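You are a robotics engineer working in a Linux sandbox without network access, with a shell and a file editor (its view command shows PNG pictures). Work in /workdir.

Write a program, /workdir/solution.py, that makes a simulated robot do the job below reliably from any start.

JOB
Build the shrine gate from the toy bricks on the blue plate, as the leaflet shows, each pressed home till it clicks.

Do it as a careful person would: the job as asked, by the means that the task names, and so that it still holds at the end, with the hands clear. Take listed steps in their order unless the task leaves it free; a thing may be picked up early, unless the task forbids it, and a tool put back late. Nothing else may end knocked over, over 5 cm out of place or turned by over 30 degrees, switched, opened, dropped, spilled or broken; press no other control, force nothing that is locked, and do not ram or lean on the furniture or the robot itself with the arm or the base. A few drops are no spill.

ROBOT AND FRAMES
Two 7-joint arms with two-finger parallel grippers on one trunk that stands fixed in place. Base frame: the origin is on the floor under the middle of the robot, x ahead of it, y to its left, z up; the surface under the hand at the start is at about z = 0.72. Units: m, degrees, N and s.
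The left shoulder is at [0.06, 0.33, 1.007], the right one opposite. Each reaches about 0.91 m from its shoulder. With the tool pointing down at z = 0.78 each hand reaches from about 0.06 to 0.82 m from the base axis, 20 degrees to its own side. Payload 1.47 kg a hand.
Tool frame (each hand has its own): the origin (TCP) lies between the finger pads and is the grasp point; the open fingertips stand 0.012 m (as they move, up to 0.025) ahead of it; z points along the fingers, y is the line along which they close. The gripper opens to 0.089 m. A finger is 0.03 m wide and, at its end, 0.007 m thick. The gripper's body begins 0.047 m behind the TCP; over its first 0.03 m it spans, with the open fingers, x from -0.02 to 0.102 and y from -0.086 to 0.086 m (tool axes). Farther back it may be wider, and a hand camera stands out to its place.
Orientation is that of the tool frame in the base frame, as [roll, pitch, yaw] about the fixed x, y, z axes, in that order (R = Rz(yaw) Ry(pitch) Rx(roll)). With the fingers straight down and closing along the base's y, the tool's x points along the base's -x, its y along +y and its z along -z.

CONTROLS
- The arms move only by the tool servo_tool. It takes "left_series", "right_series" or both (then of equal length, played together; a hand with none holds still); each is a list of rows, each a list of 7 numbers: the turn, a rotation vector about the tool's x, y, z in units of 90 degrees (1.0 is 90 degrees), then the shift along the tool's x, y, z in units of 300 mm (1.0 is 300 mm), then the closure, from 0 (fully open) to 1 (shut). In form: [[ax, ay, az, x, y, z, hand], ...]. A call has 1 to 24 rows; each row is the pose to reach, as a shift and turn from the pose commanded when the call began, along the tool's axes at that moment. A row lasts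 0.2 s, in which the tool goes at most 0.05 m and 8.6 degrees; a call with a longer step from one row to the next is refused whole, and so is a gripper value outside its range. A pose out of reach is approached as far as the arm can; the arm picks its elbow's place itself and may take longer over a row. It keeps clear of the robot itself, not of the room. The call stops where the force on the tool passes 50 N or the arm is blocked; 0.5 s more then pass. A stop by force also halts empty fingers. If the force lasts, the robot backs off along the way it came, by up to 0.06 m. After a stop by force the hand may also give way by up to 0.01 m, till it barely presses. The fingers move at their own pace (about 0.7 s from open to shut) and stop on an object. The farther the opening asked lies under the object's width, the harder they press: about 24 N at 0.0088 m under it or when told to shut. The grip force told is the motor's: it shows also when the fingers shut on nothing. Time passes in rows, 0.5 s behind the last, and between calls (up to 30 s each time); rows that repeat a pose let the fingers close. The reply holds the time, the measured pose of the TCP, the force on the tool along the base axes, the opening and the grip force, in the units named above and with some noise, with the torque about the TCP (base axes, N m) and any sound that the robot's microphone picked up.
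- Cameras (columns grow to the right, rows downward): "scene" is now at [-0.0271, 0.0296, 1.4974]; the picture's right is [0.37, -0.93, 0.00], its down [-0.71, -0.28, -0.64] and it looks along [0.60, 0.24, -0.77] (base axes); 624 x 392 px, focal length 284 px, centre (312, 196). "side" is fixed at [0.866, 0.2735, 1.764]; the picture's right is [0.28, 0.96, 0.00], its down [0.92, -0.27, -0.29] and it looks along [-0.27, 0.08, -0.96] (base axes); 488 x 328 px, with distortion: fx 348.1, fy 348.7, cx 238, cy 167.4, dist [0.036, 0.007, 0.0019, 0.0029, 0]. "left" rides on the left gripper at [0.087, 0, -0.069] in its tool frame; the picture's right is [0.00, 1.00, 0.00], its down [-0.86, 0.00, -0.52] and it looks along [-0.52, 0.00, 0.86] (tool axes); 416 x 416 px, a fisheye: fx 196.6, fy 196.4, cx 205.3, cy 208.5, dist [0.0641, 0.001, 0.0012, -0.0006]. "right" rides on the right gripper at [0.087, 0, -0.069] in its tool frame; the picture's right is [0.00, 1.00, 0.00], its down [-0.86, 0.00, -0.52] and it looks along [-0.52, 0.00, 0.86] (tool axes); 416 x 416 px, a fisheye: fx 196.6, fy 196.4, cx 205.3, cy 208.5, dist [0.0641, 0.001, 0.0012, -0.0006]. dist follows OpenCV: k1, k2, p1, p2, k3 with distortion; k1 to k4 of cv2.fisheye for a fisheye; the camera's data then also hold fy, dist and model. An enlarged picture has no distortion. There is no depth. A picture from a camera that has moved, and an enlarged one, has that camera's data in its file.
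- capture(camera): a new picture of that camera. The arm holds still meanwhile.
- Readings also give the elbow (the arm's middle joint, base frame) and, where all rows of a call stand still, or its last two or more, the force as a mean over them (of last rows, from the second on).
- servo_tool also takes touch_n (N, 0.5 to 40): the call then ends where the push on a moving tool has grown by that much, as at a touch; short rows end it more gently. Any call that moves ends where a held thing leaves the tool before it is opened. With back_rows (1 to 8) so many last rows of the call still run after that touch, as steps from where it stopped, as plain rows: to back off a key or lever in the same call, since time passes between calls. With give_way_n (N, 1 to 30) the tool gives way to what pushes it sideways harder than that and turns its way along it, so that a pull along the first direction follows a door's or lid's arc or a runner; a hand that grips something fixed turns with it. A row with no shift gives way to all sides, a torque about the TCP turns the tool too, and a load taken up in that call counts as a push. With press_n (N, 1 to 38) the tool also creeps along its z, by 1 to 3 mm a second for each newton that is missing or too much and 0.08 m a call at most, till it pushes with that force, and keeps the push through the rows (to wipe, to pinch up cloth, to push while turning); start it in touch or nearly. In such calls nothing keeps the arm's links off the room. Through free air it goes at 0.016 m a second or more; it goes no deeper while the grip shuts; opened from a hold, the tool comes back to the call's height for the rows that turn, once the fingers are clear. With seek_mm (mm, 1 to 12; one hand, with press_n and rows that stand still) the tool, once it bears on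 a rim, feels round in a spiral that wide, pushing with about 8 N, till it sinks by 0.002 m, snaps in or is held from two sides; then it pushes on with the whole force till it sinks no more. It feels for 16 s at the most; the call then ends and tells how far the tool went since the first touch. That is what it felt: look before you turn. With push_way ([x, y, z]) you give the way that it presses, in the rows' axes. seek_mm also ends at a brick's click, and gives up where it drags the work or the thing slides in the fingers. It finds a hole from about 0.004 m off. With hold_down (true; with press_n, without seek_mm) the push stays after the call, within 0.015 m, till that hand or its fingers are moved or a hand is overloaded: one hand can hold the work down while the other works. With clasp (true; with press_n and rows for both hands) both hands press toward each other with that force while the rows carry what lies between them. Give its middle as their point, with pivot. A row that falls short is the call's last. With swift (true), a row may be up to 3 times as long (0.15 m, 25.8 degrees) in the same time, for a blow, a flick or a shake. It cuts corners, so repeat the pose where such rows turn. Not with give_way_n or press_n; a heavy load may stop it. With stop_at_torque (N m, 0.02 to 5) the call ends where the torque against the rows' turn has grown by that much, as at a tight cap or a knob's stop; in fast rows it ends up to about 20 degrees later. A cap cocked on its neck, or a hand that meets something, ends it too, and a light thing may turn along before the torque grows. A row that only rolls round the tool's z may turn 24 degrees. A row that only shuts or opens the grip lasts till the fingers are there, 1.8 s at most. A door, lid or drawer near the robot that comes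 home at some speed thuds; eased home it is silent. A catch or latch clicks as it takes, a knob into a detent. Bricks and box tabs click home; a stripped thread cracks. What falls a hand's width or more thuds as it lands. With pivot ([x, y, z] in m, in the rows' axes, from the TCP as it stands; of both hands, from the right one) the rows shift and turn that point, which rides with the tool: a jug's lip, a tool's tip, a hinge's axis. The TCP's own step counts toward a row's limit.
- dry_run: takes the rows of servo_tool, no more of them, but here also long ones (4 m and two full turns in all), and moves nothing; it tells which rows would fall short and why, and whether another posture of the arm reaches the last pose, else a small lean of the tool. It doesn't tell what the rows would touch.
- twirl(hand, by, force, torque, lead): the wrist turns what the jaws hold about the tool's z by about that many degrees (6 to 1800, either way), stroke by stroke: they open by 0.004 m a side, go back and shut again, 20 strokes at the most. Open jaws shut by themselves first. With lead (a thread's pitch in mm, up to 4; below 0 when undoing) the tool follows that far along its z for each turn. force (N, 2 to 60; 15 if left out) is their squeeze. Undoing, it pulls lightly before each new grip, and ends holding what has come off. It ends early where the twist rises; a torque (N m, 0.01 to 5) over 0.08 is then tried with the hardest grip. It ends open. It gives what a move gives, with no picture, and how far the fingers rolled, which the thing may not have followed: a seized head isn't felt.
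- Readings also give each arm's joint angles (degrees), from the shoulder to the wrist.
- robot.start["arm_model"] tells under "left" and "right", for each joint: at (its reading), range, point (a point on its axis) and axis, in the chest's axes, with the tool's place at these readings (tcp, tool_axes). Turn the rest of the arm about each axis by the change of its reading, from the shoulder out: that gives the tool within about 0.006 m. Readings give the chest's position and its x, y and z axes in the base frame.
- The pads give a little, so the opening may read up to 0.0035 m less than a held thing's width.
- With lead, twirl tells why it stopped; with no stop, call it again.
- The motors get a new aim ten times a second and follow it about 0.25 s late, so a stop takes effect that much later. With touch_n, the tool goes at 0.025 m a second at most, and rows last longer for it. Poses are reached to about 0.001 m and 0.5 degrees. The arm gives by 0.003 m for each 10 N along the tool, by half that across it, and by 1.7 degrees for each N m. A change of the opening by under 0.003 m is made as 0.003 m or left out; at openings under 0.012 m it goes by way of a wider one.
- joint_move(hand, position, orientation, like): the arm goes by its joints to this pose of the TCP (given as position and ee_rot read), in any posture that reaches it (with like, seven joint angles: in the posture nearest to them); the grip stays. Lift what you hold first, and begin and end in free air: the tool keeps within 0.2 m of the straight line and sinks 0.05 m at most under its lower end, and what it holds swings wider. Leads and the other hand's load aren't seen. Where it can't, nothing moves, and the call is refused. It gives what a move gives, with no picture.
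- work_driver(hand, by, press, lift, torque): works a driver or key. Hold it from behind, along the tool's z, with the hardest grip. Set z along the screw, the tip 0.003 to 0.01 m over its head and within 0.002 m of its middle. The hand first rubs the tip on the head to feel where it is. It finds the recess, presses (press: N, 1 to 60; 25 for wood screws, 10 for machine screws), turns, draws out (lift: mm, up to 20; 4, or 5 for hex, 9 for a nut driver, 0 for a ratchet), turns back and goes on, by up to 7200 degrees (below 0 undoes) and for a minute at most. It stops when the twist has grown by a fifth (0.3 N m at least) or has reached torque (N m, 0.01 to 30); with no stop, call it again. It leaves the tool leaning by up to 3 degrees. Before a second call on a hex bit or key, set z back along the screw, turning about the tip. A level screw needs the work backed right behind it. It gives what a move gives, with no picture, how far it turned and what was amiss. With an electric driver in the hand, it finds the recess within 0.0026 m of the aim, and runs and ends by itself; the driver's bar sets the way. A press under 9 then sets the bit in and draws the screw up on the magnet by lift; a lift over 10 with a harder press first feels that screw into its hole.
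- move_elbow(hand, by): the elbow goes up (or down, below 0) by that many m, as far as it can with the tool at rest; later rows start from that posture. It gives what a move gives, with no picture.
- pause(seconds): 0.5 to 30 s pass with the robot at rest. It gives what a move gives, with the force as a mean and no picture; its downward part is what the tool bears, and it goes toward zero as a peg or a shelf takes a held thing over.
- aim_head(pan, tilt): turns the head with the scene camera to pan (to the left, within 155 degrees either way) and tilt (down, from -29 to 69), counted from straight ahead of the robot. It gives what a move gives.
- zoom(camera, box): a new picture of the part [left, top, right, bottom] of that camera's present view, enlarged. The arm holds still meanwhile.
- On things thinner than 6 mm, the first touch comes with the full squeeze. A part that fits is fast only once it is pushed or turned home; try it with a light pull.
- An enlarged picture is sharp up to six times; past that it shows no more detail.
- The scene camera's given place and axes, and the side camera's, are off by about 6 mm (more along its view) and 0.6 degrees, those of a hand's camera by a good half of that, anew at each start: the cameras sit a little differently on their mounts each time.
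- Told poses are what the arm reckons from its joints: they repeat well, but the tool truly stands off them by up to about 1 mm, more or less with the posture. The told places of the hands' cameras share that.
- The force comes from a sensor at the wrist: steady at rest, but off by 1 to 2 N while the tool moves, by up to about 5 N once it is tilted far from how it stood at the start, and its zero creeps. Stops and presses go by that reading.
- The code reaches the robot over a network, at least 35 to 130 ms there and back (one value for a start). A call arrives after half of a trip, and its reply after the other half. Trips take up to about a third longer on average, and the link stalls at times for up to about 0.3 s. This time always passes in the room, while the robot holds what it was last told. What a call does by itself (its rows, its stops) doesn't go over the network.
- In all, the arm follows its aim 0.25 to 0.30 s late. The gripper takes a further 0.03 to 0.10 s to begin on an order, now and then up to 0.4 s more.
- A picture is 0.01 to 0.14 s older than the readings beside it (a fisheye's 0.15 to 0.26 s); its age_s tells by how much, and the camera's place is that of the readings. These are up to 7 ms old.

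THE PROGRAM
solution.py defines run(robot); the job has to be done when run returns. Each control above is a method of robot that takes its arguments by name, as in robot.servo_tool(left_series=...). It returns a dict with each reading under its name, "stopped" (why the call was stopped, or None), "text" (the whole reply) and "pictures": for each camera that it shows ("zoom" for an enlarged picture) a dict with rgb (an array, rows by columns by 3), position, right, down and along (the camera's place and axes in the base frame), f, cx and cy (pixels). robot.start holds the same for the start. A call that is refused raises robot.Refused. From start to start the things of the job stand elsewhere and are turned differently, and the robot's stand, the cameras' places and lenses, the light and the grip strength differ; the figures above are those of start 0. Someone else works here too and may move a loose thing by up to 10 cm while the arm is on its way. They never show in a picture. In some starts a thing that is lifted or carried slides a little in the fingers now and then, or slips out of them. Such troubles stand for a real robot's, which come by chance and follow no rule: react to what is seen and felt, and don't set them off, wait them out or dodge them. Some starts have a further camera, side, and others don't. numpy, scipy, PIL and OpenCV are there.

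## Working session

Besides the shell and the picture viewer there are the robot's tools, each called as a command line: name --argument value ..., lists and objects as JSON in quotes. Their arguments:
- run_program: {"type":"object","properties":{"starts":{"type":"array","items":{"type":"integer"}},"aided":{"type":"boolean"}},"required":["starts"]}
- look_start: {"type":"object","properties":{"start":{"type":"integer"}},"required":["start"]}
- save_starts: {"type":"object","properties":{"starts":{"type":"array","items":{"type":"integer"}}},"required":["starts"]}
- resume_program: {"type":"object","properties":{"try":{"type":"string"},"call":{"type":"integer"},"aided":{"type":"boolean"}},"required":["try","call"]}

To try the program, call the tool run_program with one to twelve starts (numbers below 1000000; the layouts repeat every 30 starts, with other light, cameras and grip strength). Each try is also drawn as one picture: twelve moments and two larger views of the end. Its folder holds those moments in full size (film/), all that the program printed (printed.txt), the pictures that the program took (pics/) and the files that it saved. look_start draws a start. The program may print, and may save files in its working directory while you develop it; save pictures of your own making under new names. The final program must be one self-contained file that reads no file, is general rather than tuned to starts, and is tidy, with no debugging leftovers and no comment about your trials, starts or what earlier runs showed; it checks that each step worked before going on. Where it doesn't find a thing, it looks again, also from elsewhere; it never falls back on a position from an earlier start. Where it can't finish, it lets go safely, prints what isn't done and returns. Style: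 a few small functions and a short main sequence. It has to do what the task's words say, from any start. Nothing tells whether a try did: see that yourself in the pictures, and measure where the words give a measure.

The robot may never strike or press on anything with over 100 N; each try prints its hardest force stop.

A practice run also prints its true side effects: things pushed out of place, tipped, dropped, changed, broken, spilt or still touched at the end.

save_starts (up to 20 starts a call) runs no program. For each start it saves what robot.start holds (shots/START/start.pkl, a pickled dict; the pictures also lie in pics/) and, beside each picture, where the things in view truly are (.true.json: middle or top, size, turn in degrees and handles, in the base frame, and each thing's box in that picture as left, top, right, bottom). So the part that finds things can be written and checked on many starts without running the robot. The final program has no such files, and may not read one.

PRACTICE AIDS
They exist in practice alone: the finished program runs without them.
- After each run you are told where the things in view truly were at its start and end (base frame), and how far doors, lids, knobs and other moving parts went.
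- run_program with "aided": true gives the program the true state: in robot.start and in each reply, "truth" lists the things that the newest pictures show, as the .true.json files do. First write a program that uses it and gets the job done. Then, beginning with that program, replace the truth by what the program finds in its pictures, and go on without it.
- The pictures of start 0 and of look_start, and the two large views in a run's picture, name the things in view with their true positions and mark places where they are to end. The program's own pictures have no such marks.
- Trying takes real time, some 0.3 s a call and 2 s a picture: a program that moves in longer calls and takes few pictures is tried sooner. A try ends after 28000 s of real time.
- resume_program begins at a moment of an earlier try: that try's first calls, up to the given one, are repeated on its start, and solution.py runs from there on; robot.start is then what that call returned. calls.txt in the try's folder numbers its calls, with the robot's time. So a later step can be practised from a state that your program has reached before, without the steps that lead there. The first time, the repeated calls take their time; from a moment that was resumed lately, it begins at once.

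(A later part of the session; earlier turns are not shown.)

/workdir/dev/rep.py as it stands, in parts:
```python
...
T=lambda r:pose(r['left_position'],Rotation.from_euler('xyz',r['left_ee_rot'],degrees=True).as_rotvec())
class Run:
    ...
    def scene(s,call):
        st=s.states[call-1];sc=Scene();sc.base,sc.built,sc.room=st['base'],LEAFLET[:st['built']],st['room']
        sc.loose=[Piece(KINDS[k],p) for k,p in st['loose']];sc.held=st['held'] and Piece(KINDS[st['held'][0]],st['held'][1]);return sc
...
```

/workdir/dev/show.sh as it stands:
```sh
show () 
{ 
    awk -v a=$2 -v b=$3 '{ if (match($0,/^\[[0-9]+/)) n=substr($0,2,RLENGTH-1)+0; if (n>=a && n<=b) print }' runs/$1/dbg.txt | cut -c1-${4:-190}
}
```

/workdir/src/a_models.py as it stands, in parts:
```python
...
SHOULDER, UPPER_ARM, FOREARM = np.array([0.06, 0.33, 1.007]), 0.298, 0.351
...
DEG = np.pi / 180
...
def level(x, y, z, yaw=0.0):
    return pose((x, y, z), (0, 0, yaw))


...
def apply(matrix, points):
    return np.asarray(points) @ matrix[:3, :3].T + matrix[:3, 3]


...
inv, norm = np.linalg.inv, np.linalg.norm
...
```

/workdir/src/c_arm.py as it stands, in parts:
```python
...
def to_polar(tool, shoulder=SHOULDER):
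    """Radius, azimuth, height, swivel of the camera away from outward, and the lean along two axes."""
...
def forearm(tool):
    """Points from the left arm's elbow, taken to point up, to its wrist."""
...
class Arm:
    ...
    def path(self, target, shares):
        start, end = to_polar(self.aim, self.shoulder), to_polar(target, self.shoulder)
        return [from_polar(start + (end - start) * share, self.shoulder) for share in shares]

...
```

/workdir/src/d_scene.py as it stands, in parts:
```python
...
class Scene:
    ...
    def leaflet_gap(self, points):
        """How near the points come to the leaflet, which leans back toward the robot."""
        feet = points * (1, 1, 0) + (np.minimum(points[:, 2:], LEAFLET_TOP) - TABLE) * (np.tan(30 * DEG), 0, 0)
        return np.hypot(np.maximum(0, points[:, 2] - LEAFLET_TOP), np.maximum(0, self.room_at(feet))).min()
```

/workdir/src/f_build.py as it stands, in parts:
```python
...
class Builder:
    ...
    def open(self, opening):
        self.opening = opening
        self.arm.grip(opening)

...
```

```bash
cd /workdir && . dev/show.sh && for r in 143 148 145; do echo == $r; grep -n -B6 -A4 -i "force\b.*\(50\|passed\|limit\)\|force on" runs/027_start$r/dbg.txt | cut -c1-170 | head -40; done; python3 - <<'EOF'
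import pickle
for r in (143,148,145):
    s,log,st=pickle.load(open(f'/workdir/runs/027_start{r}/log.pkl','rb'))
    for i,(n,k,x) in enumerate(log):
        if x.get('stopped') and 'touch' not in x['stopped']: print(r,i+1,st[i]['built'],x['stopped'][:150],x['left_force'])
EOF
```

```text
== 143
5-[22 46s] ==== STEP 0 grey 2x2 brick
6-[22 46s] PICK black2x3slope(0.812,0.546,105) polar [776.65  15.59 751.98  89.18  -0.23 -16.  ] open 0.042
7-[23 68s]      z=0.8504  F [0.1, 0.0, -0.2] w 0.042  
8-[27 76s]     4 z=0.7513  F [-1.0, -0.1, -0.1] w 0.042  
9-[28 78s]      z=0.7526  F [-0.3, -0.6, 2.1] w 0.0336  
10-[29 79s] pick w 0.0336 [80, 'P80'] cpu 0.4
11:[32 88s]     3.5 z=0.7573  F [0.0, 0.1, 0.1] w 0.0336  the force on the tool 
12-[33 88s]      z=0.7573  F [0.1, 0.3, 0.2] w 0.0424  
13-[34 90s] put_down [651.33 527.29] polar [620.21  17.99 808.    60.11   0.04  -0.14] [] cpu 0.6
14-[34 90s] PICK grey2x2brick(0.570,0.013,98) polar [600.78 -31.83 750.67  39.89   0.     0.  ] open 0.042
15-[35 91s]      z=0.8074  F [0.1, -0.1, -0.3] w 0.0424  
16-[40 101s]     4 z=0.7509  F [-0.4, 0.0, 0.1] w 0.0424  
17-[41 102s]      z=0.7510  F [-0.1, 0.3, -0.1] w 0.0316  
18-[42 103s] pick w 0.0316 [83, 'P83'] cpu 0.3
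19-[44 108s] sight held [ 0.18  0.32 -0.5   0.    0.14 -0.18] base [-0.11 -0.39  0.    0.    0.   -0.07] [81, 'P81', 82, 49, 72, 59, 58, 72, 'P73'] cpu 1.0
20:[46 114s]     3 z=0.7615 off [0.02 2.42 4.7 ] tilt [-0.13  0.2 ] yaw -0.0 F [-0.1, 0.2, 0.5] w 0.0316  the force on the tool 
21-[47 116s]     L z=0.7615 off [0.06 2.53 4.7 ] tilt [-0.03  0.2 ] yaw -0.0 F [-0.2, -0.3, 5.4] w 0.0316  
22-[49 118s] feel_height rise 0.50 [] cpu 0.0
23-[51 118s] sight held [ 0.27  0.22  0.    0.   -0.03  0.05] base [ 0.   -0.47  0.    0.    0.    0.03] [69, 'P69', 77, 79, 'P79'] cpu 1.5
24:[53 123s]     2 z=0.7609 off [ 0.55 -0.07  3.6 ] tilt [-0.  -0.1] yaw -0.1 F [-0.1, -0.1, 0.3] w 0.0316  the force on the tool 
25-[54 124s]     L z=0.7606 off [ 0.44 -0.14  3.3 ] tilt [-0.   0.2] yaw -0.1 F [0.1, 0.5, 4.7] w 0.0316  
26-[55 125s]     L z=0.7601 off [ 0.54 -0.13  2.8 ] tilt [-0.   0.2] yaw -0.1 F [0.3, 1.1, 9.9] w 0.0316  
27-[56 126s]     L z=0.7572 off [ 0.41  0.15 -0.1 ] tilt [0.  0.4] yaw -0.1 F [1.9, 0.5, 12.3] w 0.0316  click
28-[57 127s]     L z=0.7573 off [ 0.34  0.47 -0.  ] tilt [ 0.1 -0. ] yaw -0.1 F [-0.4, 0.1, 0.3] w 0.0316  
--
32-[59 129s] PICK grey2x2brick(0.741,0.534,169) polar [711.11  16.65 750.67  62.59  -0.    -0.  ] open 0.042
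33-[60 130s]      z=0.8017  F [0.0, 0.3, 0.1] w 0.0424  
34-[64 138s]     4 z=0.7505  F [-0.6, 0.0, 0.0] w 0.0424  
35-[65 139s]      z=0.7506  F [-0.4, 0.3, 0.1] w 0.0316  
36-[66 140s] pick w 0.0316 [87, 'P87'] cpu 0.5
37-[68 144s] sight held [ 0.48  0.43  0.12  0.    0.5  -0.1 ] base [ 0.42  0.84  0.    0.    0.   -0.16] [77, 'P78', 87, 64, 61, 50, 51, 71, 'P73'] cpu 1.3
38:[70 151s]     3 z=0.7611 off [-0.01  3.31  4.07] tilt [0.1 0.3] yaw 0.0 F [-0.1, 0.2, 0.5] w 0.0316  the force on the tool 
39-[71 152s]     L z=0.7611 off [-0.    3.27  4.08] tilt [0.3 0. ] yaw 0.1 F [-0.3, 1.0, 5.6] w 0.0316  
40-[73 155s] feel_height rise -0.12 [] cpu 0.0
41-[75 155s] sight held [-0.01  0.02  0.   -0.    0.08 -0.21] base [-0.22 -0.3   0.    0.    0.    0.06] [73, 'P74', 82, 74, 'P75'] cpu 1.7
42:[77 160s]     2 z=0.7604 off [-0.17  0.44  3.5 ] tilt [-0.12 -0.4 ] yaw 0.2 F [-0.1, -0.2, 0.0] w 0.0316  the force on the tool 
43-[78 161s]     L z=0.7602 off [-0.16  0.33  3.3 ] tilt [-0.32 -0.2 ] yaw 0.3 F [0.4, -0.5, 4.9] w 0.0316  
44-[79 162s]     L z=0.7594 off [-0.07  0.31  2.5 ] tilt [ 0.08 -0.3 ] yaw 0.3 F [0.8, 0.6, 9.4] w 0.0316  
45-[80 163s]     L z=0.7572 off [-0.05  0.16  0.3 ] tilt [ 0.08 -0.4 ] yaw 0.2 F [0.9, 0.0, 13.0] w 0.0316  click
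46-[81 164s]     L z=0.7573 off [ 0.16 -0.14  0.4 ] tilt [0.08 0.  ] yaw 0.2 F [-0.3, 0.0, 0.5] w 0.0316  
== 148
5-[22 46s] ==== STEP 0 grey 2x2 brick
6-[22 46s] PICK grey2x2brick(0.722,0.041,145) polar [721.05 -23.56 746.44 -11.27  -0.98  -4.9 ] open 0.042
7-[23 67s]      z=0.8497  F [-0.5, 0.3, -0.1] w 0.0419  
8-[28 78s]     4 z=0.7463  F [-0.5, 0.5, 0.0] w 0.0419  
9-[29 79s]      z=0.7468  F [0.1, 0.4, 0.1] w 0.0317  
10-[30 80s] pick w 0.0317 [90, 'P91'] cpu 0.5
11:[34 90s]     3.5 z=0.7470  F [-0.7, 0.1, 0.0] w 0.0317  the force on the tool 
12-[35 91s]      z=0.7470  F [-0.4, 0.6, -0.2] w 0.0419  
13-[36 92s] put_down [665.26  60.59] polar [656.   -24.02 796.7    0.32   0.13  -5.1 ] [] cpu 0.7
14-[36 92s] PICK black2x3slope(0.749,0.574,59) polar [724.86  19.07 747.51  39.77   6.4   -7.69] open 0.042
15-[37 94s]      z=0.7966  F [0.0, 0.1, -0.1] w 0.0419  
16-[42 104s]     4 z=0.7470  F [-0.4, 0.5, -0.6] w 0.0419  
17-[43 106s]      z=0.7472  F [-0.3, 0.6, -0.7] w 0.0317  
18-[44 107s] pick w 0.0317 [78, 'P78'] cpu 0.4
19:[48 117s]     3.5 z=0.7473  F [0.0, 0.0, 0.0] w 0.0317  the force on the tool 
20-[49 118s]      z=0.7474  F [0.0, 0.2, -0.4] w 0.0419  
21-[50 119s] put_down [636.7  667.55] polar [652.4   29.57 796.3   30.42   5.08  -8.85] [] cpu 0.4
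22-[50 119s] PICK red2x8brick(0.797,0.124,71) polar [761.9  -15.6  750.48  87.01  -0.63 -11.98] open 0.042
23-[51 122s]      z=0.7962  F [-0.4, 0.3, -0.6] w 0.0419  
24-[56 133s]     4 z=0.7511  F [-0.4, 0.7, -0.2] w 0.0419  
25-[57 134s]      z=0.7515  F [-0.2, 0.3, 1.0] w 0.0333  
26-[58 136s] pick w 0.0333 [91, 'P92'] cpu 0.6
27:[61 145s]     3.5 z=0.7555  F [-0.1, 0.2, 0.2] w 0.0333  the force on the tool 
28-[62 146s]      z=0.7554  F [-0.3, 0.2, 0.0] w 0.0419  
29-[63 147s] put_down [559.12  75.77] polar [560.37 -26.98 805.9   60.08   0.12  -0.19] [] cpu 0.8
30-[63 147s] PICK red2x8plate(0.412,0.215,70) polar [370.92 -16.88 750.47  87.24 -24.86   3.27] open 0.042
31-[64 149s]      z=0.8055  F [-0.3, 0.6, 0.2] w 0.0419  
32-[69 158s]     4 z=0.7506  F [0.6, -0.6, -0.2] w 0.0419  
33-[70 159s]      z=0.7508  F [0.6, -0.7, 0.2] w 0.0317  
34-[71 160s] pick w 0.0317 [88, 'P89'] cpu 0.8
35:[75 172s]     3.5 z=0.7510  F [0.8, -0.2, 0.1] w 0.0317  the force on the tool 
36-[76 173s]      z=0.7510  F [0.8, -0.5, -0.4] w 0.0416  
37-[77 174s] put_down [538.04 -26.38] polar [611.22 -34.24 796.6   58.04 -21.13  13.18] [] cpu 1.3
38-[77 174s] PICK grey2x2brick(0.619,0.564,111) polar [605.89  22.7  750.67  -1.95   0.     0.  ] open 0.042
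39-[78 175s]      z=0.7962  F [1.0, -0.6, -0.3] w 0.0416  
40-[83 186s]     4 z=0.7507  F [0.3, 0.5, -0.3] w 0.0416  
41-[84 187s]      z=0.7507  F [0.4, 0.4, 0.0] w 0.0317  
42-[85 188s] pick w 0.0317 [86, 'P86'] cpu 0.4
43-[87 192s] sight held [-0.78  0.17  0.36 -0.   -0.24  0.01] base [-0.63  0.19  0.    0.    0.   -0.03] [88, 'P88', 88, 53, 72, 63, 61, 77, 'P77'] cpu 1.1
44:[89 199s]     3 z=0.7612 off [0.67 2.85 3.74] tilt [ 0.14 -0.1 ] yaw 0.2 F [0.0, 0.2, 0.4] w 0.0317  the force on the tool 
== 145
5-[22 46s] ==== STEP 0 grey 2x2 brick
6-[22 46s] PICK red2x2brick(0.609,0.340,57) polar [549.39   1.09 745.17 -34.    -0.     0.  ] open 0.042
7-[23 67s]      z=0.8497  F [0.3, 0.2, -0.1] w 0.042  
8-[27 76s]     4 z=0.7446  F [0.3, 0.1, -0.3] w 0.042  
9-[28 78s]      z=0.7459  F [0.5, 0.1, 1.9] w 0.0316  
10-[29 79s] pick w 0.0316 [80, 'P81'] cpu 0.5
11:[33 89s]     3.5 z=0.7459  F [0.6, 0.3, -0.3] w 0.0316  the force on the tool 
12-[34 90s]      z=0.7459  F [0.4, 0.1, -0.1] w 0.042  
13-[35 92s] put_down [554.78 490.28] polar [519.77  17.97 795.8  -29.57  -0.1   -0.17] [] cpu 0.7
14-[35 92s] PICK black2x3slope(0.764,0.561,72) polar [735.34  17.5  748.38  54.58  12.22  -8.69] open 0.042
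15-[36 93s]      z=0.7957  F [0.2, 0.6, -0.1] w 0.042  
16-[40 101s]     4 z=0.7476  F [0.4, 0.2, -0.1] w 0.042  
17-[41 103s]      z=0.7480  F [0.5, 0.4, -0.1] w 0.0316  
18-[42 104s] pick w 0.0316 [73, 'P73'] cpu 0.3
19:[46 114s]     3.5 z=0.7478  F [0.5, 0.3, 0.2] w 0.0316  the force on the tool 
20-[47 115s]      z=0.7478  F [0.3, 0.5, 0.0] w 0.042  
21-[48 116s] put_down [695.36 541.63] polar [649.    17.4  796.1   30.71   7.74 -12.85] [] cpu 0.5
22-[48 116s] PICK grey2x2brick(0.613,0.567,65) polar [601.92  23.21 750.67  41.36   0.     0.  ] open 0.042
23-[49 117s]      z=0.7963  F [0.3, 0.3, 0.1] w 0.042  
24-[53 123s]     4 z=0.7511  F [0.3, 0.4, 0.0] w 0.042  
25-[54 124s]      z=0.7511  F [0.2, 0.6, -0.1] w 0.0316  
26-[55 126s] pick w 0.0316 [78, 'P78'] cpu 0.3
27-[57 129s] sight held [-0.46  0.43 -0.17 -0.   -0.04  0.1 ] base [-0.12  0.22  0.    0.    0.    0.01] [85, 'P85', 87, 57, 75, 65, 65, 82, 'P82'] cpu 1.1
28:[59 136s]     3 z=0.7616 off [-0.36  3.01  4.27] tilt [0.14 0.2 ] yaw 0.0 F [0.0, 0.0, 0.5] w 0.0316  the force on the tool 
29-[60 137s]     L z=0.7616 off [-0.21  2.93  4.27] tilt [0.24 0.2 ] yaw -0.1 F [0.9, -0.3, 4.6] w 0.0316  
30-[62 140s] feel_height rise 0.07 [] cpu 0.0
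31-[64 140s] sight held [-0.08 -0.22  0.    0.   -0.21  0.07] base [0.22 0.35 0.   0.   0.   0.09] [86, 'P87', 86, 77, 'P78'] cpu 1.7
32:[66 145s]     2 z=0.7608 off [-0.43  0.15  3.4 ] tilt [-0.05 -0.2 ] yaw -0.1 F [0.5, 0.4, 0.2] w 0.0316  the force on the tool 
33-[67 146s]     L z=0.7605 off [-0.34  0.15  3.1 ] tilt [-0.05  0.  ] yaw -0.1 F [-0.3, -0.1, 4.9] w 0.0316  
34-[68 147s]     L z=0.7600 off [-0.09  0.13  2.6 ] tilt [0.05 0.1 ] yaw -0.1 F [-0.1, 0.3, 9.9] w 0.0316  
35-[69 148s]     L z=0.7574 off [-0.32  0.2   0.  ] tilt [0.05 0.3 ] yaw -0.2 F [2.6, 0.1, 11.1] w 0.0316  click
36-[70 149s]     L z=0.7575 off [-0.18  0.13  0.1 ] tilt [ 0.05 -0.1 ] yaw -0.1 F [0.2, 0.0, 0.5] w 0.0316  
--
40-[72 152s] PICK grey2x2brick(0.636,-0.021,87) polar [674.34 -31.39 750.67  28.57   0.     0.  ] open 0.042
41-[73 152s]      z=0.8024  F [0.3, 0.5, -0.1] w 0.0423  
42-[77 161s]     4 z=0.7510  F [0.4, 0.2, 0.1] w 0.0423  
43-[78 162s]      z=0.7511  F [0.4, 0.3, 0.2] w 0.0316  
44-[79 164s] pick w 0.0316 [82, 'P83'] cpu 0.4
45-[81 168s] sight held [-0.35 -0.24 -0.22 -0.    0.36  0.04] base [ 0.8   0.34  0.    0.    0.   -0.04] [91, 'P91', 92, 67, 66, 57, 58, 84, 'P84'] cpu 1.6
46:[83 176s]     3 z=0.7615 off [0.62 3.12 4.32] tilt [ 0.16 -0.1 ] yaw -0.0 F [0.2, 0.3, 0.5] w 0.0316  the force on the tool 
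143 32 0 stopped in row 18 (left hand): the force on the tool changed by as much as was asked; the commanded pose now lies on the row's line, as far along as t [0.0, 0.1, 0.1]
143 46 0 stopped in row 19 (left hand): the force on the tool changed by as much as was asked; the commanded pose now lies on the row's line, as far along as t [-0.1, 0.2, 0.5]
143 53 0 stopped in row 6 (left hand): the force on the tool changed by as much as was asked; the commanded pose now lies on the row's line, as far along as th [-0.1, -0.1, 0.3]
143 70 1 stopped in row 19 (left hand): the force on the tool changed by as much as was asked; the commanded pose now lies on the row's line, as far along as t [-0.1, 0.2, 0.5]
143 77 1 stopped in row 6 (left hand): the force on the tool changed by as much as was asked; the commanded pose now lies on the row's line, as far along as th [-0.1, -0.2, 0.0]
143 94 2 stopped in row 19 (left hand): the force on the tool changed by as much as was asked; the commanded pose now lies on the row's line, as far along as t [-0.5, 0.2, 0.4]
143 101 2 stopped in row 7 (left hand): the force on the tool changed by as much as was asked; the commanded pose now lies on the row's line, as far along as th [-0.2, 0.1, 0.1]
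143 118 3 stopped in row 19 (left hand): the force on the tool changed by as much as was asked; the commanded pose now lies on the row's line, as far along as t [-0.1, 0.2, 0.3]
143 125 3 stopped in row 6 (left hand): the force on the tool changed by as much as was asked; the commanded pose now lies on the row's line, as far along as th [-0.2, 0.2, 0.0]
143 144 4 stopped in row 19 (left hand): the force on the tool changed by as much as was asked; the commanded pose now lies on the row's line, as far along as t [-0.5, 0.3, 0.6]
143 151 4 stopped in row 6 (left hand): the force on the tool changed by as much as was asked; the commanded pose now lies on the row's line, as far along as th [0.1, 0.1, 0.3]
143 171 5 stopped in row 19 (left hand): the force on the tool changed by as much as was asked; the commanded pose now lies on the row's line, as far along as t [-0.1, 0.0, 0.5]
143 178 5 stopped in row 8 (left hand): the force on the tool changed by as much as was asked; the commanded pose now lies on the row's line, as far along as th [-0.2, 0.0, 0.1]
143 197 6 stopped in row 19 (left hand): the force on the tool changed by as much as was asked; the commanded pose now lies on the row's line, as far along as t [-0.4, 0.1, 0.9]
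143 204 6 stopped in row 6 (left hand): the force on the tool changed by as much as was asked; the commanded pose now lies on the row's line, as far along as th [-0.4, 0.2, 0.2]
143 225 7 stopped in row 19 (left hand): the force on the tool changed by as much as was asked; the commanded pose now lies on the row's line, as far along as t [-0.5, 0.3, 0.9]
143 232 7 stopped in row 6 (left hand): the force on the tool changed by as much as was asked; the commanded pose now lies on the row's line, as far along as th [-0.1, 0.0, 0.5]
143 252 8 stopped in row 19 (left hand): the force on the tool changed by as much as was asked; the commanded pose now lies on the row's line, as far along as t [-0.5, 0.0, 0.6]
143 259 8 stopped in row 6 (left hand): the force on the tool changed by as much as was asked; the commanded pose now lies on the row's line, as far along as th [-0.4, 0.2, 0.7]
143 278 9 stopped in row 19 (left hand): the force on the tool changed by as much as was asked; the commanded pose now lies on the row's line, as far along as t [-0.5, 0.1, 1.0]
143 285 9 stopped in row 7 (left hand): the force on the tool changed by as much as was asked; the commanded pose now lies on the row's line, as far along as th [-0.1, 0.1, 0.8]
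143 305 10 stopped in row 19 (left hand): the force on the tool changed by as much as was asked; the commanded pose now lies on the row's line, as far along as t [-0.8, 0.0, 0.8]
143 312 10 stopped in row 6 (left hand): the force on the tool changed by as much as was asked; the commanded pose now lies on the row's line, as far along as th [-0.9, 0.1, 0.9]
143 324 10 stopped in row 15 (left hand): the force on the tool changed by as much as was asked; the commanded pose now lies on the row's line, as far along as t [-0.5, 0.2, 0.8]
143 331 10 stopped in row 2 (left hand): the force on the tool passed its limit at 50 N (the readings are from after the stop); the commanded pose is now the mea [-0.3, -0.7, 0.7]
143 347 11 stopped in row 19 (left hand): the force on the tool changed by as much as was asked; the commanded pose now lies on the row's line, as far along as t [-0.7, 0.2, 0.9]
143 354 11 stopped in row 7 (left hand): the force on the tool changed by as much as was asked; the commanded pose now lies on the row's line, as far along as th [-0.7, 0.1, 0.7]
143 378 12 stopped in row 19 (left hand): the force on the tool changed by as much as was asked; the commanded pose now lies on the row's line, as far along as t [-0.5, 0.4, 0.9]
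143 385 12 stopped in row 7 (left hand): the force on the tool changed by as much as was asked; the commanded pose now lies on the row's line, as far along as th [-0.8, 0.3, 1.1]
143 406 13 stopped in row 19 (left hand): the force on the tool changed by as much as was asked; the commanded pose now lies on the row's line, as far along as t [-0.3, 0.3, 1.1]
143 413 13 stopped in row 5 (left hand): the force on the tool changed by as much as was asked; the commanded pose now lies on the row's line, as far along as th [-0.8, 0.2, 1.0]
148 34 0 stopped in row 20 (left hand): the force on the tool changed by as much as was asked; the commanded pose now lies on the row's line, as far along as t [-0.7, 0.1, 0.0]
148 48 0 stopped in row 19 (left hand): the force on the tool changed by as much as was asked; the commanded pose now lies on the row's line, as far along as t [0.0, 0.0, 0.0]
148 61 0 stopped in row 17 (left hand): the force on the tool changed by as much as was asked; the commanded pose now lies on the row's line, as far along as t [-0.1, 0.2, 0.2]
148 75 0 stopped in row 20 (left hand): the force on the tool changed by as much as was asked; the commanded pose now lies on the row's line, as far along as t [0.8, -0.2, 0.1]
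148 89 0 stopped in row 19 (left hand): the force on the tool changed by as much as was asked; the commanded pose now lies on the row's line, as far along as t [0.0, 0.2, 0.4]
148 96 0 stopped in row 7 (left hand): the force on the tool changed by as much as was asked; the commanded pose now lies on the row's line, as far along as th [0.2, 0.0, -0.2]
148 115 1 stopped in row 19 (left hand): the force on the tool changed by as much as was asked; the commanded pose now lies on the row's line, as far along as t [0.5, 0.9, -0.2]
148 122 1 stopped in row 6 (left hand): the force on the tool changed by as much as was asked; the commanded pose now lies on the row's line, as far along as th [0.2, 0.7, -0.1]
148 156 2 stopped in row 19 (left hand): the force on the tool changed by as much as was asked; the commanded pose now lies on the row's line, as far along as t [0.0, 0.5, 0.3]
148 163 2 stopped in row 6 (left hand): the force on the tool changed by as much as was asked; the commanded pose now lies on the row's line, as far along as th [0.5, 0.2, 0.2]
148 183 3 stopped in row 19 (left hand): the force on the tool changed by as much as was asked; the commanded pose now lies on the row's line, as far along as t [0.0, 0.4, -0.1]
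148 190 3 stopped in row 7 (left hand): the force on the tool changed by as much as was asked; the commanded pose now lies on the row's line, as far along as th [0.8, 0.7, -0.6]
148 207 4 stopped in row 19 (left hand): the force on the tool changed by as much as was asked; the commanded pose now lies on the row's line, as far along as t [0.1, 0.2, 0.5]
148 214 4 stopped in row 7 (left hand): the force on the tool changed by as much as was asked; the commanded pose now lies on the row's line, as far along as th [1.3, 0.4, 0.1]
148 233 5 stopped in row 19 (left hand): the force on the tool changed by as much as was asked; the commanded pose now lies on the row's line, as far along as t [0.8, 0.2, 0.0]
148 240 5 stopped in row 5 (left hand): the force on the tool changed by as much as was asked; the commanded pose now lies on the row's line, as far along as th [1.1, 0.0, -0.4]
148 259 6 stopped in row 19 (left hand): the force on the tool changed by as much as was asked; the commanded pose now lies on the row's line, as far along as t [0.4, 0.3, 0.5]
148 266 6 stopped in row 7 (left hand): the force on the tool changed by as much as was asked; the commanded pose now lies on the row's line, as far along as th [0.8, 0.4, 0.1]
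148 287 7 stopped in row 19 (left hand): the force on the tool changed by as much as was asked; the commanded pose now lies on the row's line, as far along as t [0.4, 0.1, 0.2]
148 294 7 stopped in row 7 (left hand): the force on the tool changed by as much as was asked; the commanded pose now lies on the row's line, as far along as th [0.5, 0.3, 0.4]
148 313 8 stopped in row 19 (left hand): the force on the tool changed by as much as was asked; the commanded pose now lies on the row's line, as far along as t [0.2, 0.2, 0.4]
148 320 8 stopped in row 7 (left hand): the force on the tool changed by as much as was asked; the commanded pose now lies on the row's line, as far along as th [1.3, 0.6, -0.3]
148 339 9 stopped in row 19 (left hand): the force on the tool changed by as much as was asked; the commanded pose now lies on the row's line, as far along as t [0.6, -0.2, -0.5]
148 346 9 stopped in row 7 (left hand): the force on the tool changed by as much as was asked; the commanded pose now lies on the row's line, as far along as th [0.7, -0.2, -0.7]
148 365 10 stopped in row 19 (left hand): the force on the tool changed by as much as was asked; the commanded pose now lies on the row's line, as far along as t [-0.2, -0.1, -0.3]
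148 372 10 stopped in row 6 (left hand): the force on the tool changed by as much as was asked; the commanded pose now lies on the row's line, as far along as th [0.9, 0.3, -0.4]
148 384 10 stopped in row 15 (left hand): the force on the tool changed by as much as was asked; the commanded pose now lies on the row's line, as far along as t [0.0, 0.0, 0.4]
148 391 10 stopped in row 2 (left hand): the force on the tool passed its limit at 50 N (the readings are from after the stop); the commanded pose is now the mea [-0.5, 0.0, 1.6]
148 407 11 stopped in row 19 (left hand): the force on the tool changed by as much as was asked; the commanded pose now lies on the row's line, as far along as t [0.0, 0.2, 0.4]
148 414 11 stopped in row 5 (left hand): the force on the tool changed by as much as was asked; the commanded pose now lies on the row's line, as far along as th [0.5, -0.2, 0.2]
148 423 11 stopped in row 4 (left hand): the force on the tool changed by as much as was asked; the commanded pose now lies on the row's line, as far along as th [0.4, 0.1, 0.0]
148 435 11 stopped in row 16 (left hand): the force on the tool changed by as much as was asked; the commanded pose now lies on the row's line, as far along as t [0.3, -0.3, 0.2]
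148 447 11 stopped in row 15 (left hand): the force on the tool changed by as much as was asked; the commanded pose now lies on the row's line, as far along as t [0.7, 0.0, 0.0]
148 471 12 stopped in row 19 (left hand): the force on the tool changed by as much as was asked; the commanded pose now lies on the row's line, as far along as t [0.4, -0.1, 0.5]
148 478 12 stopped in row 5 (left hand): the force on the tool changed by as much as was asked; the commanded pose now lies on the row's line, as far along as th [0.2, -0.3, -0.3]
148 498 13 stopped in row 19 (left hand): the force on the tool changed by as much as was asked; the commanded pose now lies on the row's line, as far along as t [0.7, -0.5, 0.2]
148 505 13 stopped in row 6 (left hand): the force on the tool changed by as much as was asked; the commanded pose now lies on the row's line, as far along as th [0.7, -0.1, -0.1]
145 33 0 stopped in row 19 (left hand): the force on the tool changed by as much as was asked; the commanded pose now lies on the row's line, as far along as t [0.6, 0.3, -0.3]
145 46 0 stopped in row 20 (left hand): the force on the tool changed by as much as was asked; the commanded pose now lies on the row's line, as far along as t [0.5, 0.3, 0.2]
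145 59 0 stopped in row 19 (left hand): the force on the tool changed by as much as was asked; the commanded pose now lies on the row's line, as far along as t [0.0, 0.0, 0.5]
145 66 0 stopped in row 6 (left hand): the force on the tool changed by as much as was asked; the commanded pose now lies on the row's line, as far along as th [0.5, 0.4, 0.2]
145 83 1 stopped in row 19 (left hand): the force on the tool changed by as much as was asked; the commanded pose now lies on the row's line, as far along as t [0.2, 0.3, 0.5]
145 90 1 stopped in row 7 (left hand): the force on the tool changed by as much as was asked; the commanded pose now lies on the row's line, as far along as th [0.6, 0.4, 0.2]
145 107 2 stopped in row 19 (left hand): the force on the tool changed by as much as was asked; the commanded pose now lies on the row's line, as far along as t [0.2, 0.3, 0.5]
145 114 2 stopped in row 7 (left hand): the force on the tool changed by as much as was asked; the commanded pose now lies on the row's line, as far along as th [0.6, 0.4, 0.3]
145 135 3 stopped in row 19 (left hand): the force on the tool changed by as much as was asked; the commanded pose now lies on the row's line, as far along as t [0.4, 0.3, 0.3]
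145 142 3 stopped in row 6 (left hand): the force on the tool changed by as much as was asked; the commanded pose now lies on the row's line, as far along as th [0.5, 0.3, 0.4]
145 159 4 stopped in row 19 (left hand): the force on the tool changed by as much as was asked; the commanded pose now lies on the row's line, as far along as t [0.1, 0.2, 0.8]
145 166 4 stopped in row 7 (left hand): the force on the tool changed by as much as was asked; the commanded pose now lies on the row's line, as far along as th [0.3, 0.3, 0.2]
145 185 5 stopped in row 19 (left hand): the force on the tool changed by as much as was asked; the commanded pose now lies on the row's line, as far along as t [0.2, 0.1, 0.5]
145 192 5 stopped in row 7 (left hand): the force on the tool changed by as much as was asked; the commanded pose now lies on the row's line, as far along as th [0.3, 0.1, 0.5]
145 211 6 stopped in row 19 (left hand): the force on the tool changed by as much as was asked; the commanded pose now lies on the row's line, as far along as t [0.1, 0.5, 0.2]
145 218 6 stopped in row 6 (left hand): the force on the tool changed by as much as was asked; the commanded pose now lies on the row's line, as far along as th [0.2, 0.0, 0.5]
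145 241 7 stopped in row 19 (left hand): the force on the tool changed by as much as was asked; the commanded pose now lies on the row's line, as far along as t [0.6, 0.0, 0.5]
145 248 7 stopped in row 6 (left hand): the force on the tool changed by as much as was asked; the commanded pose now lies on the row's line, as far along as th [0.2, 0.2, 0.6]
145 257 7 stopped in row 7 (left hand): the force on the tool changed by as much as was asked; the commanded pose now lies on the row's line, as far along as th [0.7, 0.1, 0.4]
145 289 8 stopped in row 19 (left hand): the force on the tool changed by as much as was asked; the commanded pose now lies on the row's line, as far along as t [0.9, -0.4, 0.6]
145 296 8 stopped in row 7 (left hand): the force on the tool changed by as much as was asked; the commanded pose now lies on the row's line, as far along as th [0.8, -0.3, 0.2]
145 315 9 stopped in row 19 (left hand): the force on the tool changed by as much as was asked; the commanded pose now lies on the row's line, as far along as t [0.4, -0.2, 0.5]
145 322 9 stopped in row 7 (left hand): the force on the tool changed by as much as was asked; the commanded pose now lies on the row's line, as far along as th [0.6, -0.3, 0.2]
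145 343 10 stopped in row 19 (left hand): the force on the tool changed by as much as was asked; the commanded pose now lies on the row's line, as far along as t [0.1, 0.0, 0.6]
145 350 10 stopped in row 6 (left hand): the force on the tool changed by as much as was asked; the commanded pose now lies on the row's line, as far along as th [0.8, -0.1, 0.6]
145 362 10 stopped in row 15 (left hand): the force on the tool changed by as much as was asked; the commanded pose now lies on the row's line, as far along as t [0.7, 0.0, 1.1]
145 369 10 stopped in row 2 (left hand): the force on the tool passed its limit at 50 N (the readings are from after the stop); the commanded pose is now the mea [-0.5, -0.1, 2.1]
145 386 11 stopped in row 19 (left hand): the force on the tool changed by as much as was asked; the commanded pose now lies on the row's line, as far along as t [0.7, 0.1, 0.7]
145 393 11 stopped in row 7 (left hand): the force on the tool changed by as much as was asked; the commanded pose now lies on the row's line, as far along as th [0.7, 0.1, 0.7]
145 416 12 stopped in row 19 (left hand): the force on the tool changed by as much as was asked; the commanded pose now lies on the row's line, as far along as t [0.8, 0.0, 0.9]
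145 423 12 stopped in row 7 (left hand): the force on the tool changed by as much as was asked; the commanded pose now lies on the row's line, as far along as th [0.4, 0.2, 1.2]
145 444 13 stopped in row 19 (left hand): the force on the tool changed by as much as was asked; the commanded pose now lies on the row's line, as far along as t [0.4, 0.1, 0.9]
145 451 13 stopped in row 7 (left hand): the force on the tool changed by as much as was asked; the commanded pose now lies on the row's line, as far along as th [0.5, -0.2, 1.0]
```

```bash
cd /workdir && . dev/show.sh && show 027_start143 312 333 120; python3 - <<'EOF'
import pickle,glob,re
for d in sorted(glob.glob('/workdir/runs/027*')):
    s,log,st=pickle.load(open(d+'/log.pkl','rb'));out=[];cur=None
    for i,(n,k,x) in enumerate(log):
        if st[i] and st[i]['built']==10 and not st[i]['held'] and st[i]['closure']==1:
            if k.get('touch_n')==2: cur=[];out.append(cur)
            elif cur is not None and n=='servo_tool' and len(k['left_series'])==2 and (x['left_force'][2]>20 or x['stopped'] or x.get('heard')): cur.append(f"{x['left_force'][2]:.0f}"+('c' if x.get('heard') else '')+('!' if x['stopped'] else ''))
    print(d[-3:],' | '.join(' '.join(c) for c in out))
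EOF
```

```text
[312 548s]     2 z=0.8442 off [0.24 0.05 3.5 ] tilt [-0.02 -0.01] yaw -0.2 F [-0.9, 0.1, 0.9] w 0.0316  the force on the
[313 549s]     L z=0.8441 off [ 0.3  -0.16  3.4 ] tilt [-0.12  0.19] yaw -0.2 F [0.1, 0.7, 5.6] w 0.0316  
[314 550s]     L z=0.8438 off [ 0.2  -0.11  3.1 ] tilt [-0.12  0.09] yaw -0.2 F [-0.2, 0.0, 10.6] w 0.0316  
[315 551s]     L z=0.8437 off [ 0.2  -0.17  3.  ] tilt [-0.12  0.19] yaw -0.2 F [-1.8, 0.5, 16.4] w 0.0316  
[316 552s]     L z=0.8434 off [ 0.41 -0.2   2.7 ] tilt [-0.12  0.09] yaw -0.1 F [-2.1, 1.3, 23.0] w 0.0316  
[317 554s]     L z=0.8432 off [ 0.41 -0.31  2.5 ] tilt [-0.12  0.29] yaw -0.1 F [-3.2, 0.8, 28.6] w 0.0316  
[318 554s]     L z=0.8430 off [ 0.37 -0.31  2.3 ] tilt [-0.22  0.09] yaw -0.1 F [-2.7, 1.6, 33.6] w 0.0316  
[319 556s]     L z=0.8433 off [0.64 0.12 2.6 ] tilt [-0.02  0.09] yaw -0.0 F [-0.9, 0.3, 0.9] w 0.0316  
[319 556s] press_on True [] cpu 0.0
[320 557s]      z=0.8431  F [-0.3, -0.2, 0.1] w 0.0424  
[322 559s]      z=0.8881  F [-0.4, 0.4, 0.2] w 0.0  
[324 564s]     2 z=0.8602  F [-0.5, 0.2, 0.8] w 0.0  the force on the tool 
[325 566s]     L z=0.8602  F [-0.2, -0.9, 5.5] w 0.0  
[326 567s]     L z=0.8601  F [0.2, 0.7, 10.8] w 0.0  
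[327 568s]     L z=0.8601  F [-1.4, 0.0, 17.8] w 0.0  
[328 569s]     L z=0.8600  F [-1.3, 0.7, 22.6] w 0.0  
[329 570s]     L z=0.8600  F [-1.8, 0.3, 27.8] w 0.0  
[330 571s]     L z=0.8599  F [-2.7, 0.5, 33.7] w 0.0  
[331 572s]     L z=0.8574  F [-0.3, -0.7, 0.7] w 0.0  the force on the tool click
[332 573s]     L z=0.8573  F [0.4, 0.1, 2.6] w 0.0  
tamp 10 333 True clicks False True
[333 574s] tamp True [] cpu 0.1
[333 574s] ==== STEP 11 black 2x4 brick
[333 574s] PICK black2x4brick(0.516,0.291,91) polar [457.67  -4.83 750.67 -84.6    0.     0.  ] open 0.042
104 21 25 30 33c
107 22 28 30c
109 23 27 34 36c
122 21 26 31 33c
123 20 24 30 32c
124 21 25 31 33 41 | 20 25 30 36c
143 23 28 34 1c!
145 21 26 31 2c!
146 22 27 32 34c
147 
148 20 25 31 2c!
149 22 27 32 34c
```

```bash
cd /workdir && . dev/show.sh && cat > dev/moved.py <<'EOF'
import pickle,sys,numpy as np
s,log,st=pickle.load(open(f'/workdir/runs/{sys.argv[1]}/log.pkl','rb'));last=None
for i,(n,k,x) in enumerate([(0,0,s)]+log):
    for t in x.get('truth') or []:
        if sys.argv[2] in t['name'] and x.get('pictures'):
            c=np.array(t['centre'])
            if last is None or np.linalg.norm(c-last)>float(sys.argv[3]): print(i,'(prev seen',seen if last is not None else 0,')',c,t['yaw']);last=c
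            seen=i
EOF
python3 dev/moved.py 027_start147 leaflet 0.0015; python3 dev/moved.py 027_start147 blue 0.002; grep -E "PICK|put_down" runs/027_start147/dbg.txt | cut -c1-130
```

```text
0 (prev seen 0 ) [0.357 0.541 0.853] 102.0
39 (prev seen 22 ) [0.346 0.538 0.853] 101.0
0 (prev seen 0 ) [0.637 0.373 0.725] 74.0
100 (prev seen 89 ) [0.635 0.374 0.725] 75.0
200 (prev seen 188 ) [0.634 0.372 0.725] 75.0
[22 47s] PICK red2x8brick(0.807,0.183,120) polar [757.04 -10.79 749.05 -48.8  -15.05 -13.17] open 0.042
[36 98s] put_down [682.86  93.57] polar [645.09 -21.81 796.5   30.73  10.4  -17.31] [] cpu 1.0
[36 98s] PICK black2x3slope(0.788,0.565,86) polar [758.26  17.32 751.97  69.62   5.78 -12.87] open 0.042
[49 124s] put_down [653.62 637.55] polar [652.66  26.62 803.4   30.58   5.14  -8.69] [] cpu 0.7
[49 124s] PICK grey2x2brick(0.553,0.568,26) polar [547.52  25.72 750.67  -0.15   0.     0.  ] open 0.042
[73 159s] PICK grey2x2brick(0.620,0.010,95) polar [644.82 -29.76 750.67  34.71  -0.    -0.  ] open 0.042
[97 198s] PICK red2x2brick(0.695,0.502,101) polar [657.66  15.2  750.67  -4.1   -0.     0.  ] open 0.042
[121 235s] PICK red2x2brick(0.621,0.550,67) polar [602.65  21.41 750.67 -44.19  -0.     0.  ] open 0.042
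[146 277s] PICK red2x2brick(0.552,0.144,85) polar [526.32 -20.68 750.67  15.33  -0.    -0.  ] open 0.042
[170 317s] PICK red2x2brick(0.546,0.634,152) polar [573.49  32.03 750.67  30.16   0.     0.  ] open 0.042
[196 356s] PICK red2x8plate(0.432,0.190,126) polar [397.07 -20.58 744.67 -33.74   0.     0.  ] open 0.042
[224 403s] PICK yellow2x2brick(0.545,0.503,98) polar [514.66  19.59 750.67 -11.91  -0.     0.  ] open 0.042
[252 448s] PICK red2x2brick(0.538,0.420,97) polar [488.52  10.68 750.67  -3.92   0.     0.  ] open 0.042
[277 501s] PICK red2x2brick(0.564,0.472,169) polar [524.27  15.93 750.67  62.72   0.     0.  ] open 0.042
[304 572s] PICK red2x2brick(0.531,0.353,165) polar [472.29   2.99 750.67  72.09   0.     0.  ] open 0.042
[332 620s] PICK red2x8brick(0.682,0.094,10) polar [665.51 -20.74 750.67  30.24  -0.    -0.  ] open 0.042
[361 667s] PICK black2x4brick(0.547,0.264,82) polar [491.85  -7.75 750.67  89.61   0.     0.  ] open 0.042
[391 711s] PICK black2x3slope(0.654,0.638,61) polar [663.91  27.11 748.67  33.7    0.     0.  ] open 0.042
[418 754s] PICK black2x3slope(0.658,0.177,-105) polar [617.11 -14.9  748.67  89.48   0.     0.  ] open 0.042
```

```bash
cd /workdir && cat > dev/trace.py <<'EOF'
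from rep import *
R=Run(sys.argv[1]);PU=np.array([1e3,1/DEG,1e3,1/DEG,1/DEG,1/DEG])
for i in range(int(sys.argv[2]),int(sys.argv[3])):
    n,k,r=R.log[i-1]
    if 'left_position' in r and n!='zoom' and n!='capture':
        sc=R.scene(i) if R.states[i-1]['base'] is not None else None;t=T(r);e=np.array(r['left_elbow'])
        print(i,n[:5],(to_polar(t)*PU).round(),'elb',e.round(3),'model',forearm(t)[0].round(3),sc and f'gap {sc.leaflet_gap(forearm(t)):.3f}',r['left_force'],r.get('heard') or '')
EOF
cd /workdir && PYTHONPATH=dev python3 dev/trace.py 027_start147 14 40; python3 -c "
import pickle
s,log,st=pickle.load(open('runs/027_start147/log.pkl','rb'))
print([t for t in s['truth'] if 'leaf' in t['name']])
for i in range(40):
    r=log[i][2]
    if r.get('pictures'): print(i+1,[t['centre'] for t in r['truth'] if 'leaf' in t['name']],end='; ')
"
```

```text
[{'name': 'leaflet', 'centre': [0.357, 0.541, 0.853], 'size': [0.42, 0.193, 0.265], 'yaw': 102.0, 'tilt': 0, 'foot_top_z': [0.72, 0.985]}]
6 [[0.357, 0.541, 0.853]]; 7 [[0.357, 0.541, 0.853]]; 9 [[0.357, 0.541, 0.853]]; 10 [[0.357, 0.541, 0.853]]; 12 []; 13 []; 17 [[0.357, 0.541, 0.853]]; 22 [[0.357, 0.541, 0.853]]; 26 []; 39 [[0.346, 0.538, 0.853]]; Traceback (most recent call last):
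  File "/workdir/dev/trace.py", line 1, in <module>
    from rep import *
  File "/workdir/dev/rep.py", line 2, in <module>
    from t3 import *
  File "/workdir/dev/t3.py", line 2, in <module>
    exec(''.join(open(f'src/{f}.py').read() for f in ('a_models','b_vision','c_arm','d_scene','e_plan')))
    ~~~~^^^^^^^^^^^^^^^^^^^^^^^^^^^^^^^^^^^^^^^^^^^^^^^^^^^^^^^^^^^^^^^^^^^^^^^^^^^^^^^^^^^^^^^^^^^^^^^^^
  File "<string>", line 9, in <module>
ModuleNotFoundError: No module named 'cv2'
```

```bash
cd /workdir && python3 dev/trace.py 027_start147 14 40
```

```text
14 servo [578.   4. 850. -70.  -0.   0.] elb [0.24 0.41 1.23] model [0.24 0.34 1.24] gap 0.200 [0.1, -0.1, 0.7] 
15 move_ [578.   4. 850. -70.  -0.   0.] elb [0.24 0.39 1.24] model [0.24 0.34 1.24] gap 0.200 [-0.4, 0.0, 0.4] 
16 servo [578.   4. 850. -70.  -0.   0.] elb [0.24 0.39 1.24] model [0.24 0.34 1.24] gap 0.200 [-0.3, 0.0, 0.4] 
18 servo [578.   4. 850.  -0.   0.   0.] elb [0.24 0.36 1.24] model [0.24 0.34 1.24] gap 0.200 [-0.3, 0.0, 0.6] 
19 servo [577.   4. 850.  70.  -0.   0.] elb [0.24 0.34 1.24] model [0.24 0.34 1.24] gap 0.200 [0.0, -0.2, 0.6] 
20 move_ [577.   4. 850.  70.  -0.   0.] elb [0.24 0.34 1.24] model [0.24 0.34 1.24] gap 0.200 [0.1, -0.1, 0.6] 
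21 servo [577.   4. 850.  70.  -0.   0.] elb [0.24 0.34 1.24] model [0.24 0.34 1.24] gap 0.200 [-0.1, -0.4, 0.7] 
23 servo [577.   4. 850.  70.  -0.   0.] elb [0.24 0.34 1.24] model [0.24 0.34 1.24] gap 0.200 [-0.1, -0.3, 0.8] 
24 servo [662.  -3. 822.  10.  -8.  -6.] elb [0.29 0.36 1.19] model [0.29 0.33 1.19] gap 0.180 [-0.6, -0.2, 0.4] 
25 servo [746. -10. 796. -50. -15. -13.] elb [0.34 0.35 1.09] model [0.34 0.31 1.11] gap 0.128 [-0.3, -0.1, 0.6] 
27 servo [750. -10. 777. -50. -15. -13.] elb [0.35 0.34 1.08] model [0.34 0.3  1.09] gap 0.115 [-0.4, -0.4, 0.3] 
28 servo [758. -11. 750. -49. -15. -13.] elb [0.35 0.33 1.05] model [0.35 0.3  1.06] gap 0.095 [-0.2, -0.2, 0.7] 
29 servo [758. -11. 750. -49. -15. -13.] elb [0.35 0.34 1.05] model [0.35 0.3  1.06] gap 0.096 [0.6, -1.0, 2.0] 
30 servo [757. -11. 799. -49. -15. -13.] elb [0.35 0.34 1.08] model [0.34 0.3  1.09] gap 0.116 [-0.2, -0.2, 0.2] 
31 servo [709. -16. 794.  -9.  -2. -15.] elb [0.32 0.3  1.16] model [0.3  0.26 1.16] gap 0.184 [-0.3, -0.1, 0.2] 
32 servo [660. -21. 794.  30.  10. -17.] elb [0.27 0.24 1.2 ] model [0.26 0.24 1.2 ] gap 0.216 [-0.4, -0.4, 0.1] 
33 servo [660. -21. 784.  30.  10. -17.] elb [0.27 0.24 1.2 ] model [0.27 0.23 1.2 ] gap 0.213 [0.0, -0.1, 0.5] 
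34 servo [661. -21. 750.  30.  10. -17.] elb [0.28 0.23 1.18] model [0.28 0.23 1.18] gap 0.202 [-0.3, -0.3, 0.9] 
35 servo [660. -21. 750.  30.  10. -17.] elb [0.28 0.23 1.18] model [0.28 0.23 1.18] gap 0.202 [-0.4, -0.6, 0.4] 
36 servo [645. -22. 796.  31.  10. -17.] elb [0.26 0.24 1.21] model [0.25 0.24 1.21] gap 0.219 [-0.1, -0.6, 0.8] 
37 servo [645. -22. 796.  31.  10. -17.] elb [0.26 0.24 1.21] model [0.26 0.24 1.21] gap 0.219 [-0.2, -0.5, 0.7] 
38 servo [746.  17. 799.  70.   6. -13.] elb [0.34 0.38 1.11] model [0.33 0.4  1.11] gap 0.124 [-0.4, -0.4, 0.5] 
```

```bash
cd /workdir && cat > dev/t32.py <<'EOF'
"""leaflet displacement and nearest approach of the true arm line to the leaflet's top edge"""
from rep import *
import glob,os
for d in sorted(sum((glob.glob('/workdir/runs/'+a) for a in sys.argv[1:]),[])):
    R=Run(os.path.basename(d));L=[(i,t) for i,r in enumerate([R.start]+[r for _,_,r in R.log]) if r.get('pictures') for t in r.get('truth') or [] if 'leaf' in t['name']]
    if not L: print(d[-3:],'no leaflet');continue
    t=L[0][1];M=level(*t['centre'][:2],0,t['yaw']*DEG);edge=apply(M,np.c_[np.linspace(-.21,.21,43),np.full(43,.088),np.full(43,.985)])
    mv=[(i,np.linalg.norm(np.subtract(u['centre'],t['centre']))) for i,u in L];best=[]
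    for i,(n,k,r) in enumerate(R.log):
        if n=='servo_tool' and R.states[i]['base'] is not None:
            e=np.array(r['left_elbow']);up=np.linspace(SHOULDER,e,20);D=norm(up[:,None]-edge,axis=2).min(1)
            best.append((D.min(),D.argmin(),norm(edge-e,axis=1).min(),e[2],forearm(T(r))[0,2],i+1))
    print(d[-3:],'moved %.0f'%(max(m for _,m in mv)*1e3),'first',next((i for i,m in mv if m>.002),None),'upper arm %.3f at %d/19, elbow %.3f z%.3f model %.3f call %d'%min(best),'| min elbow dist %.3f'%min(b[2] for b in best))
EOF
python3 dev/t32.py '027*' '025*'
```

```text
104 moved 0 first None upper arm 0.065 at 9/19, elbow 0.164 z1.090 model 1.090 call 295 | min elbow dist 0.156
105 moved 145 first 60 upper arm 0.084 at 17/19, elbow 0.089 z1.074 model 1.089 call 586 | min elbow dist 0.089
106 moved 0 first None upper arm 0.060 at 11/19, elbow 0.145 z1.072 model 1.084 call 333 | min elbow dist 0.131
107 moved 0 first None upper arm 0.095 at 17/19, elbow 0.098 z1.083 model 1.087 call 28 | min elbow dist 0.098
108 moved 0 first None upper arm 0.068 at 11/19, elbow 0.136 z1.083 model 1.086 call 442 | min elbow dist 0.136
109 moved 0 first None upper arm 0.063 at 10/19, elbow 0.136 z1.080 model 1.085 call 792 | min elbow dist 0.136
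110 moved 0 first None upper arm 0.064 at 10/19, elbow 0.151 z1.081 model 1.087 call 383 | min elbow dist 0.138
111 moved 0 first None upper arm 0.062 at 10/19, elbow 0.157 z1.081 model 1.092 call 53 | min elbow dist 0.157
112 moved 0 first None upper arm 0.080 at 15/19, elbow 0.105 z1.079 model 1.086 call 294 | min elbow dist 0.105
114 moved 0 first None upper arm 0.085 at 14/19, elbow 0.113 z1.087 model 1.087 call 297 | min elbow dist 0.108
104 moved 0 first None upper arm 0.046 at 10/19, elbow 0.143 z1.052 model 1.057 call 41 | min elbow dist 0.142
107 moved 0 first None upper arm 0.080 at 17/19, elbow 0.085 z1.069 model 1.080 call 78 | min elbow dist 0.085
109 moved 46 first 84 upper arm 0.032 at 11/19, elbow 0.112 z1.024 model 1.177 call 73 | min elbow dist 0.097
122 moved 0 first None upper arm 0.055 at 10/19, elbow 0.145 z1.066 model 1.067 call 28 | min elbow dist 0.145
123 moved 0 first None upper arm 0.072 at 16/19, elbow 0.083 z1.063 model 1.069 call 69 | min elbow dist 0.083
124 moved 0 first None upper arm 0.084 at 16/19, elbow 0.095 z1.077 model 1.080 call 43 | min elbow dist 0.095
143 moved 0 first None upper arm 0.048 at 11/19, elbow 0.131 z1.050 model 1.051 call 27 | min elbow dist 0.131
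145 moved 0 first None upper arm 0.048 at 10/19, elbow 0.154 z1.055 model 1.058 call 335 | min elbow dist 0.154
146 moved 0 first None upper arm 0.060 at 10/19, elbow 0.138 z1.076 model 1.077 call 40 | min elbow dist 0.118
147 moved 11 first 39 upper arm 0.060 at 16/19, elbow 0.079 z1.052 model 1.062 call 28 | min elbow dist 0.079
148 moved 0 first None upper arm 0.069 at 10/19, elbow 0.159 z1.091 model 1.097 call 42 | min elbow dist 0.159
149 moved 0 first None upper arm 0.046 at 11/19, elbow 0.131 z1.048 model 1.051 call 54 | min elbow dist 0.131
```

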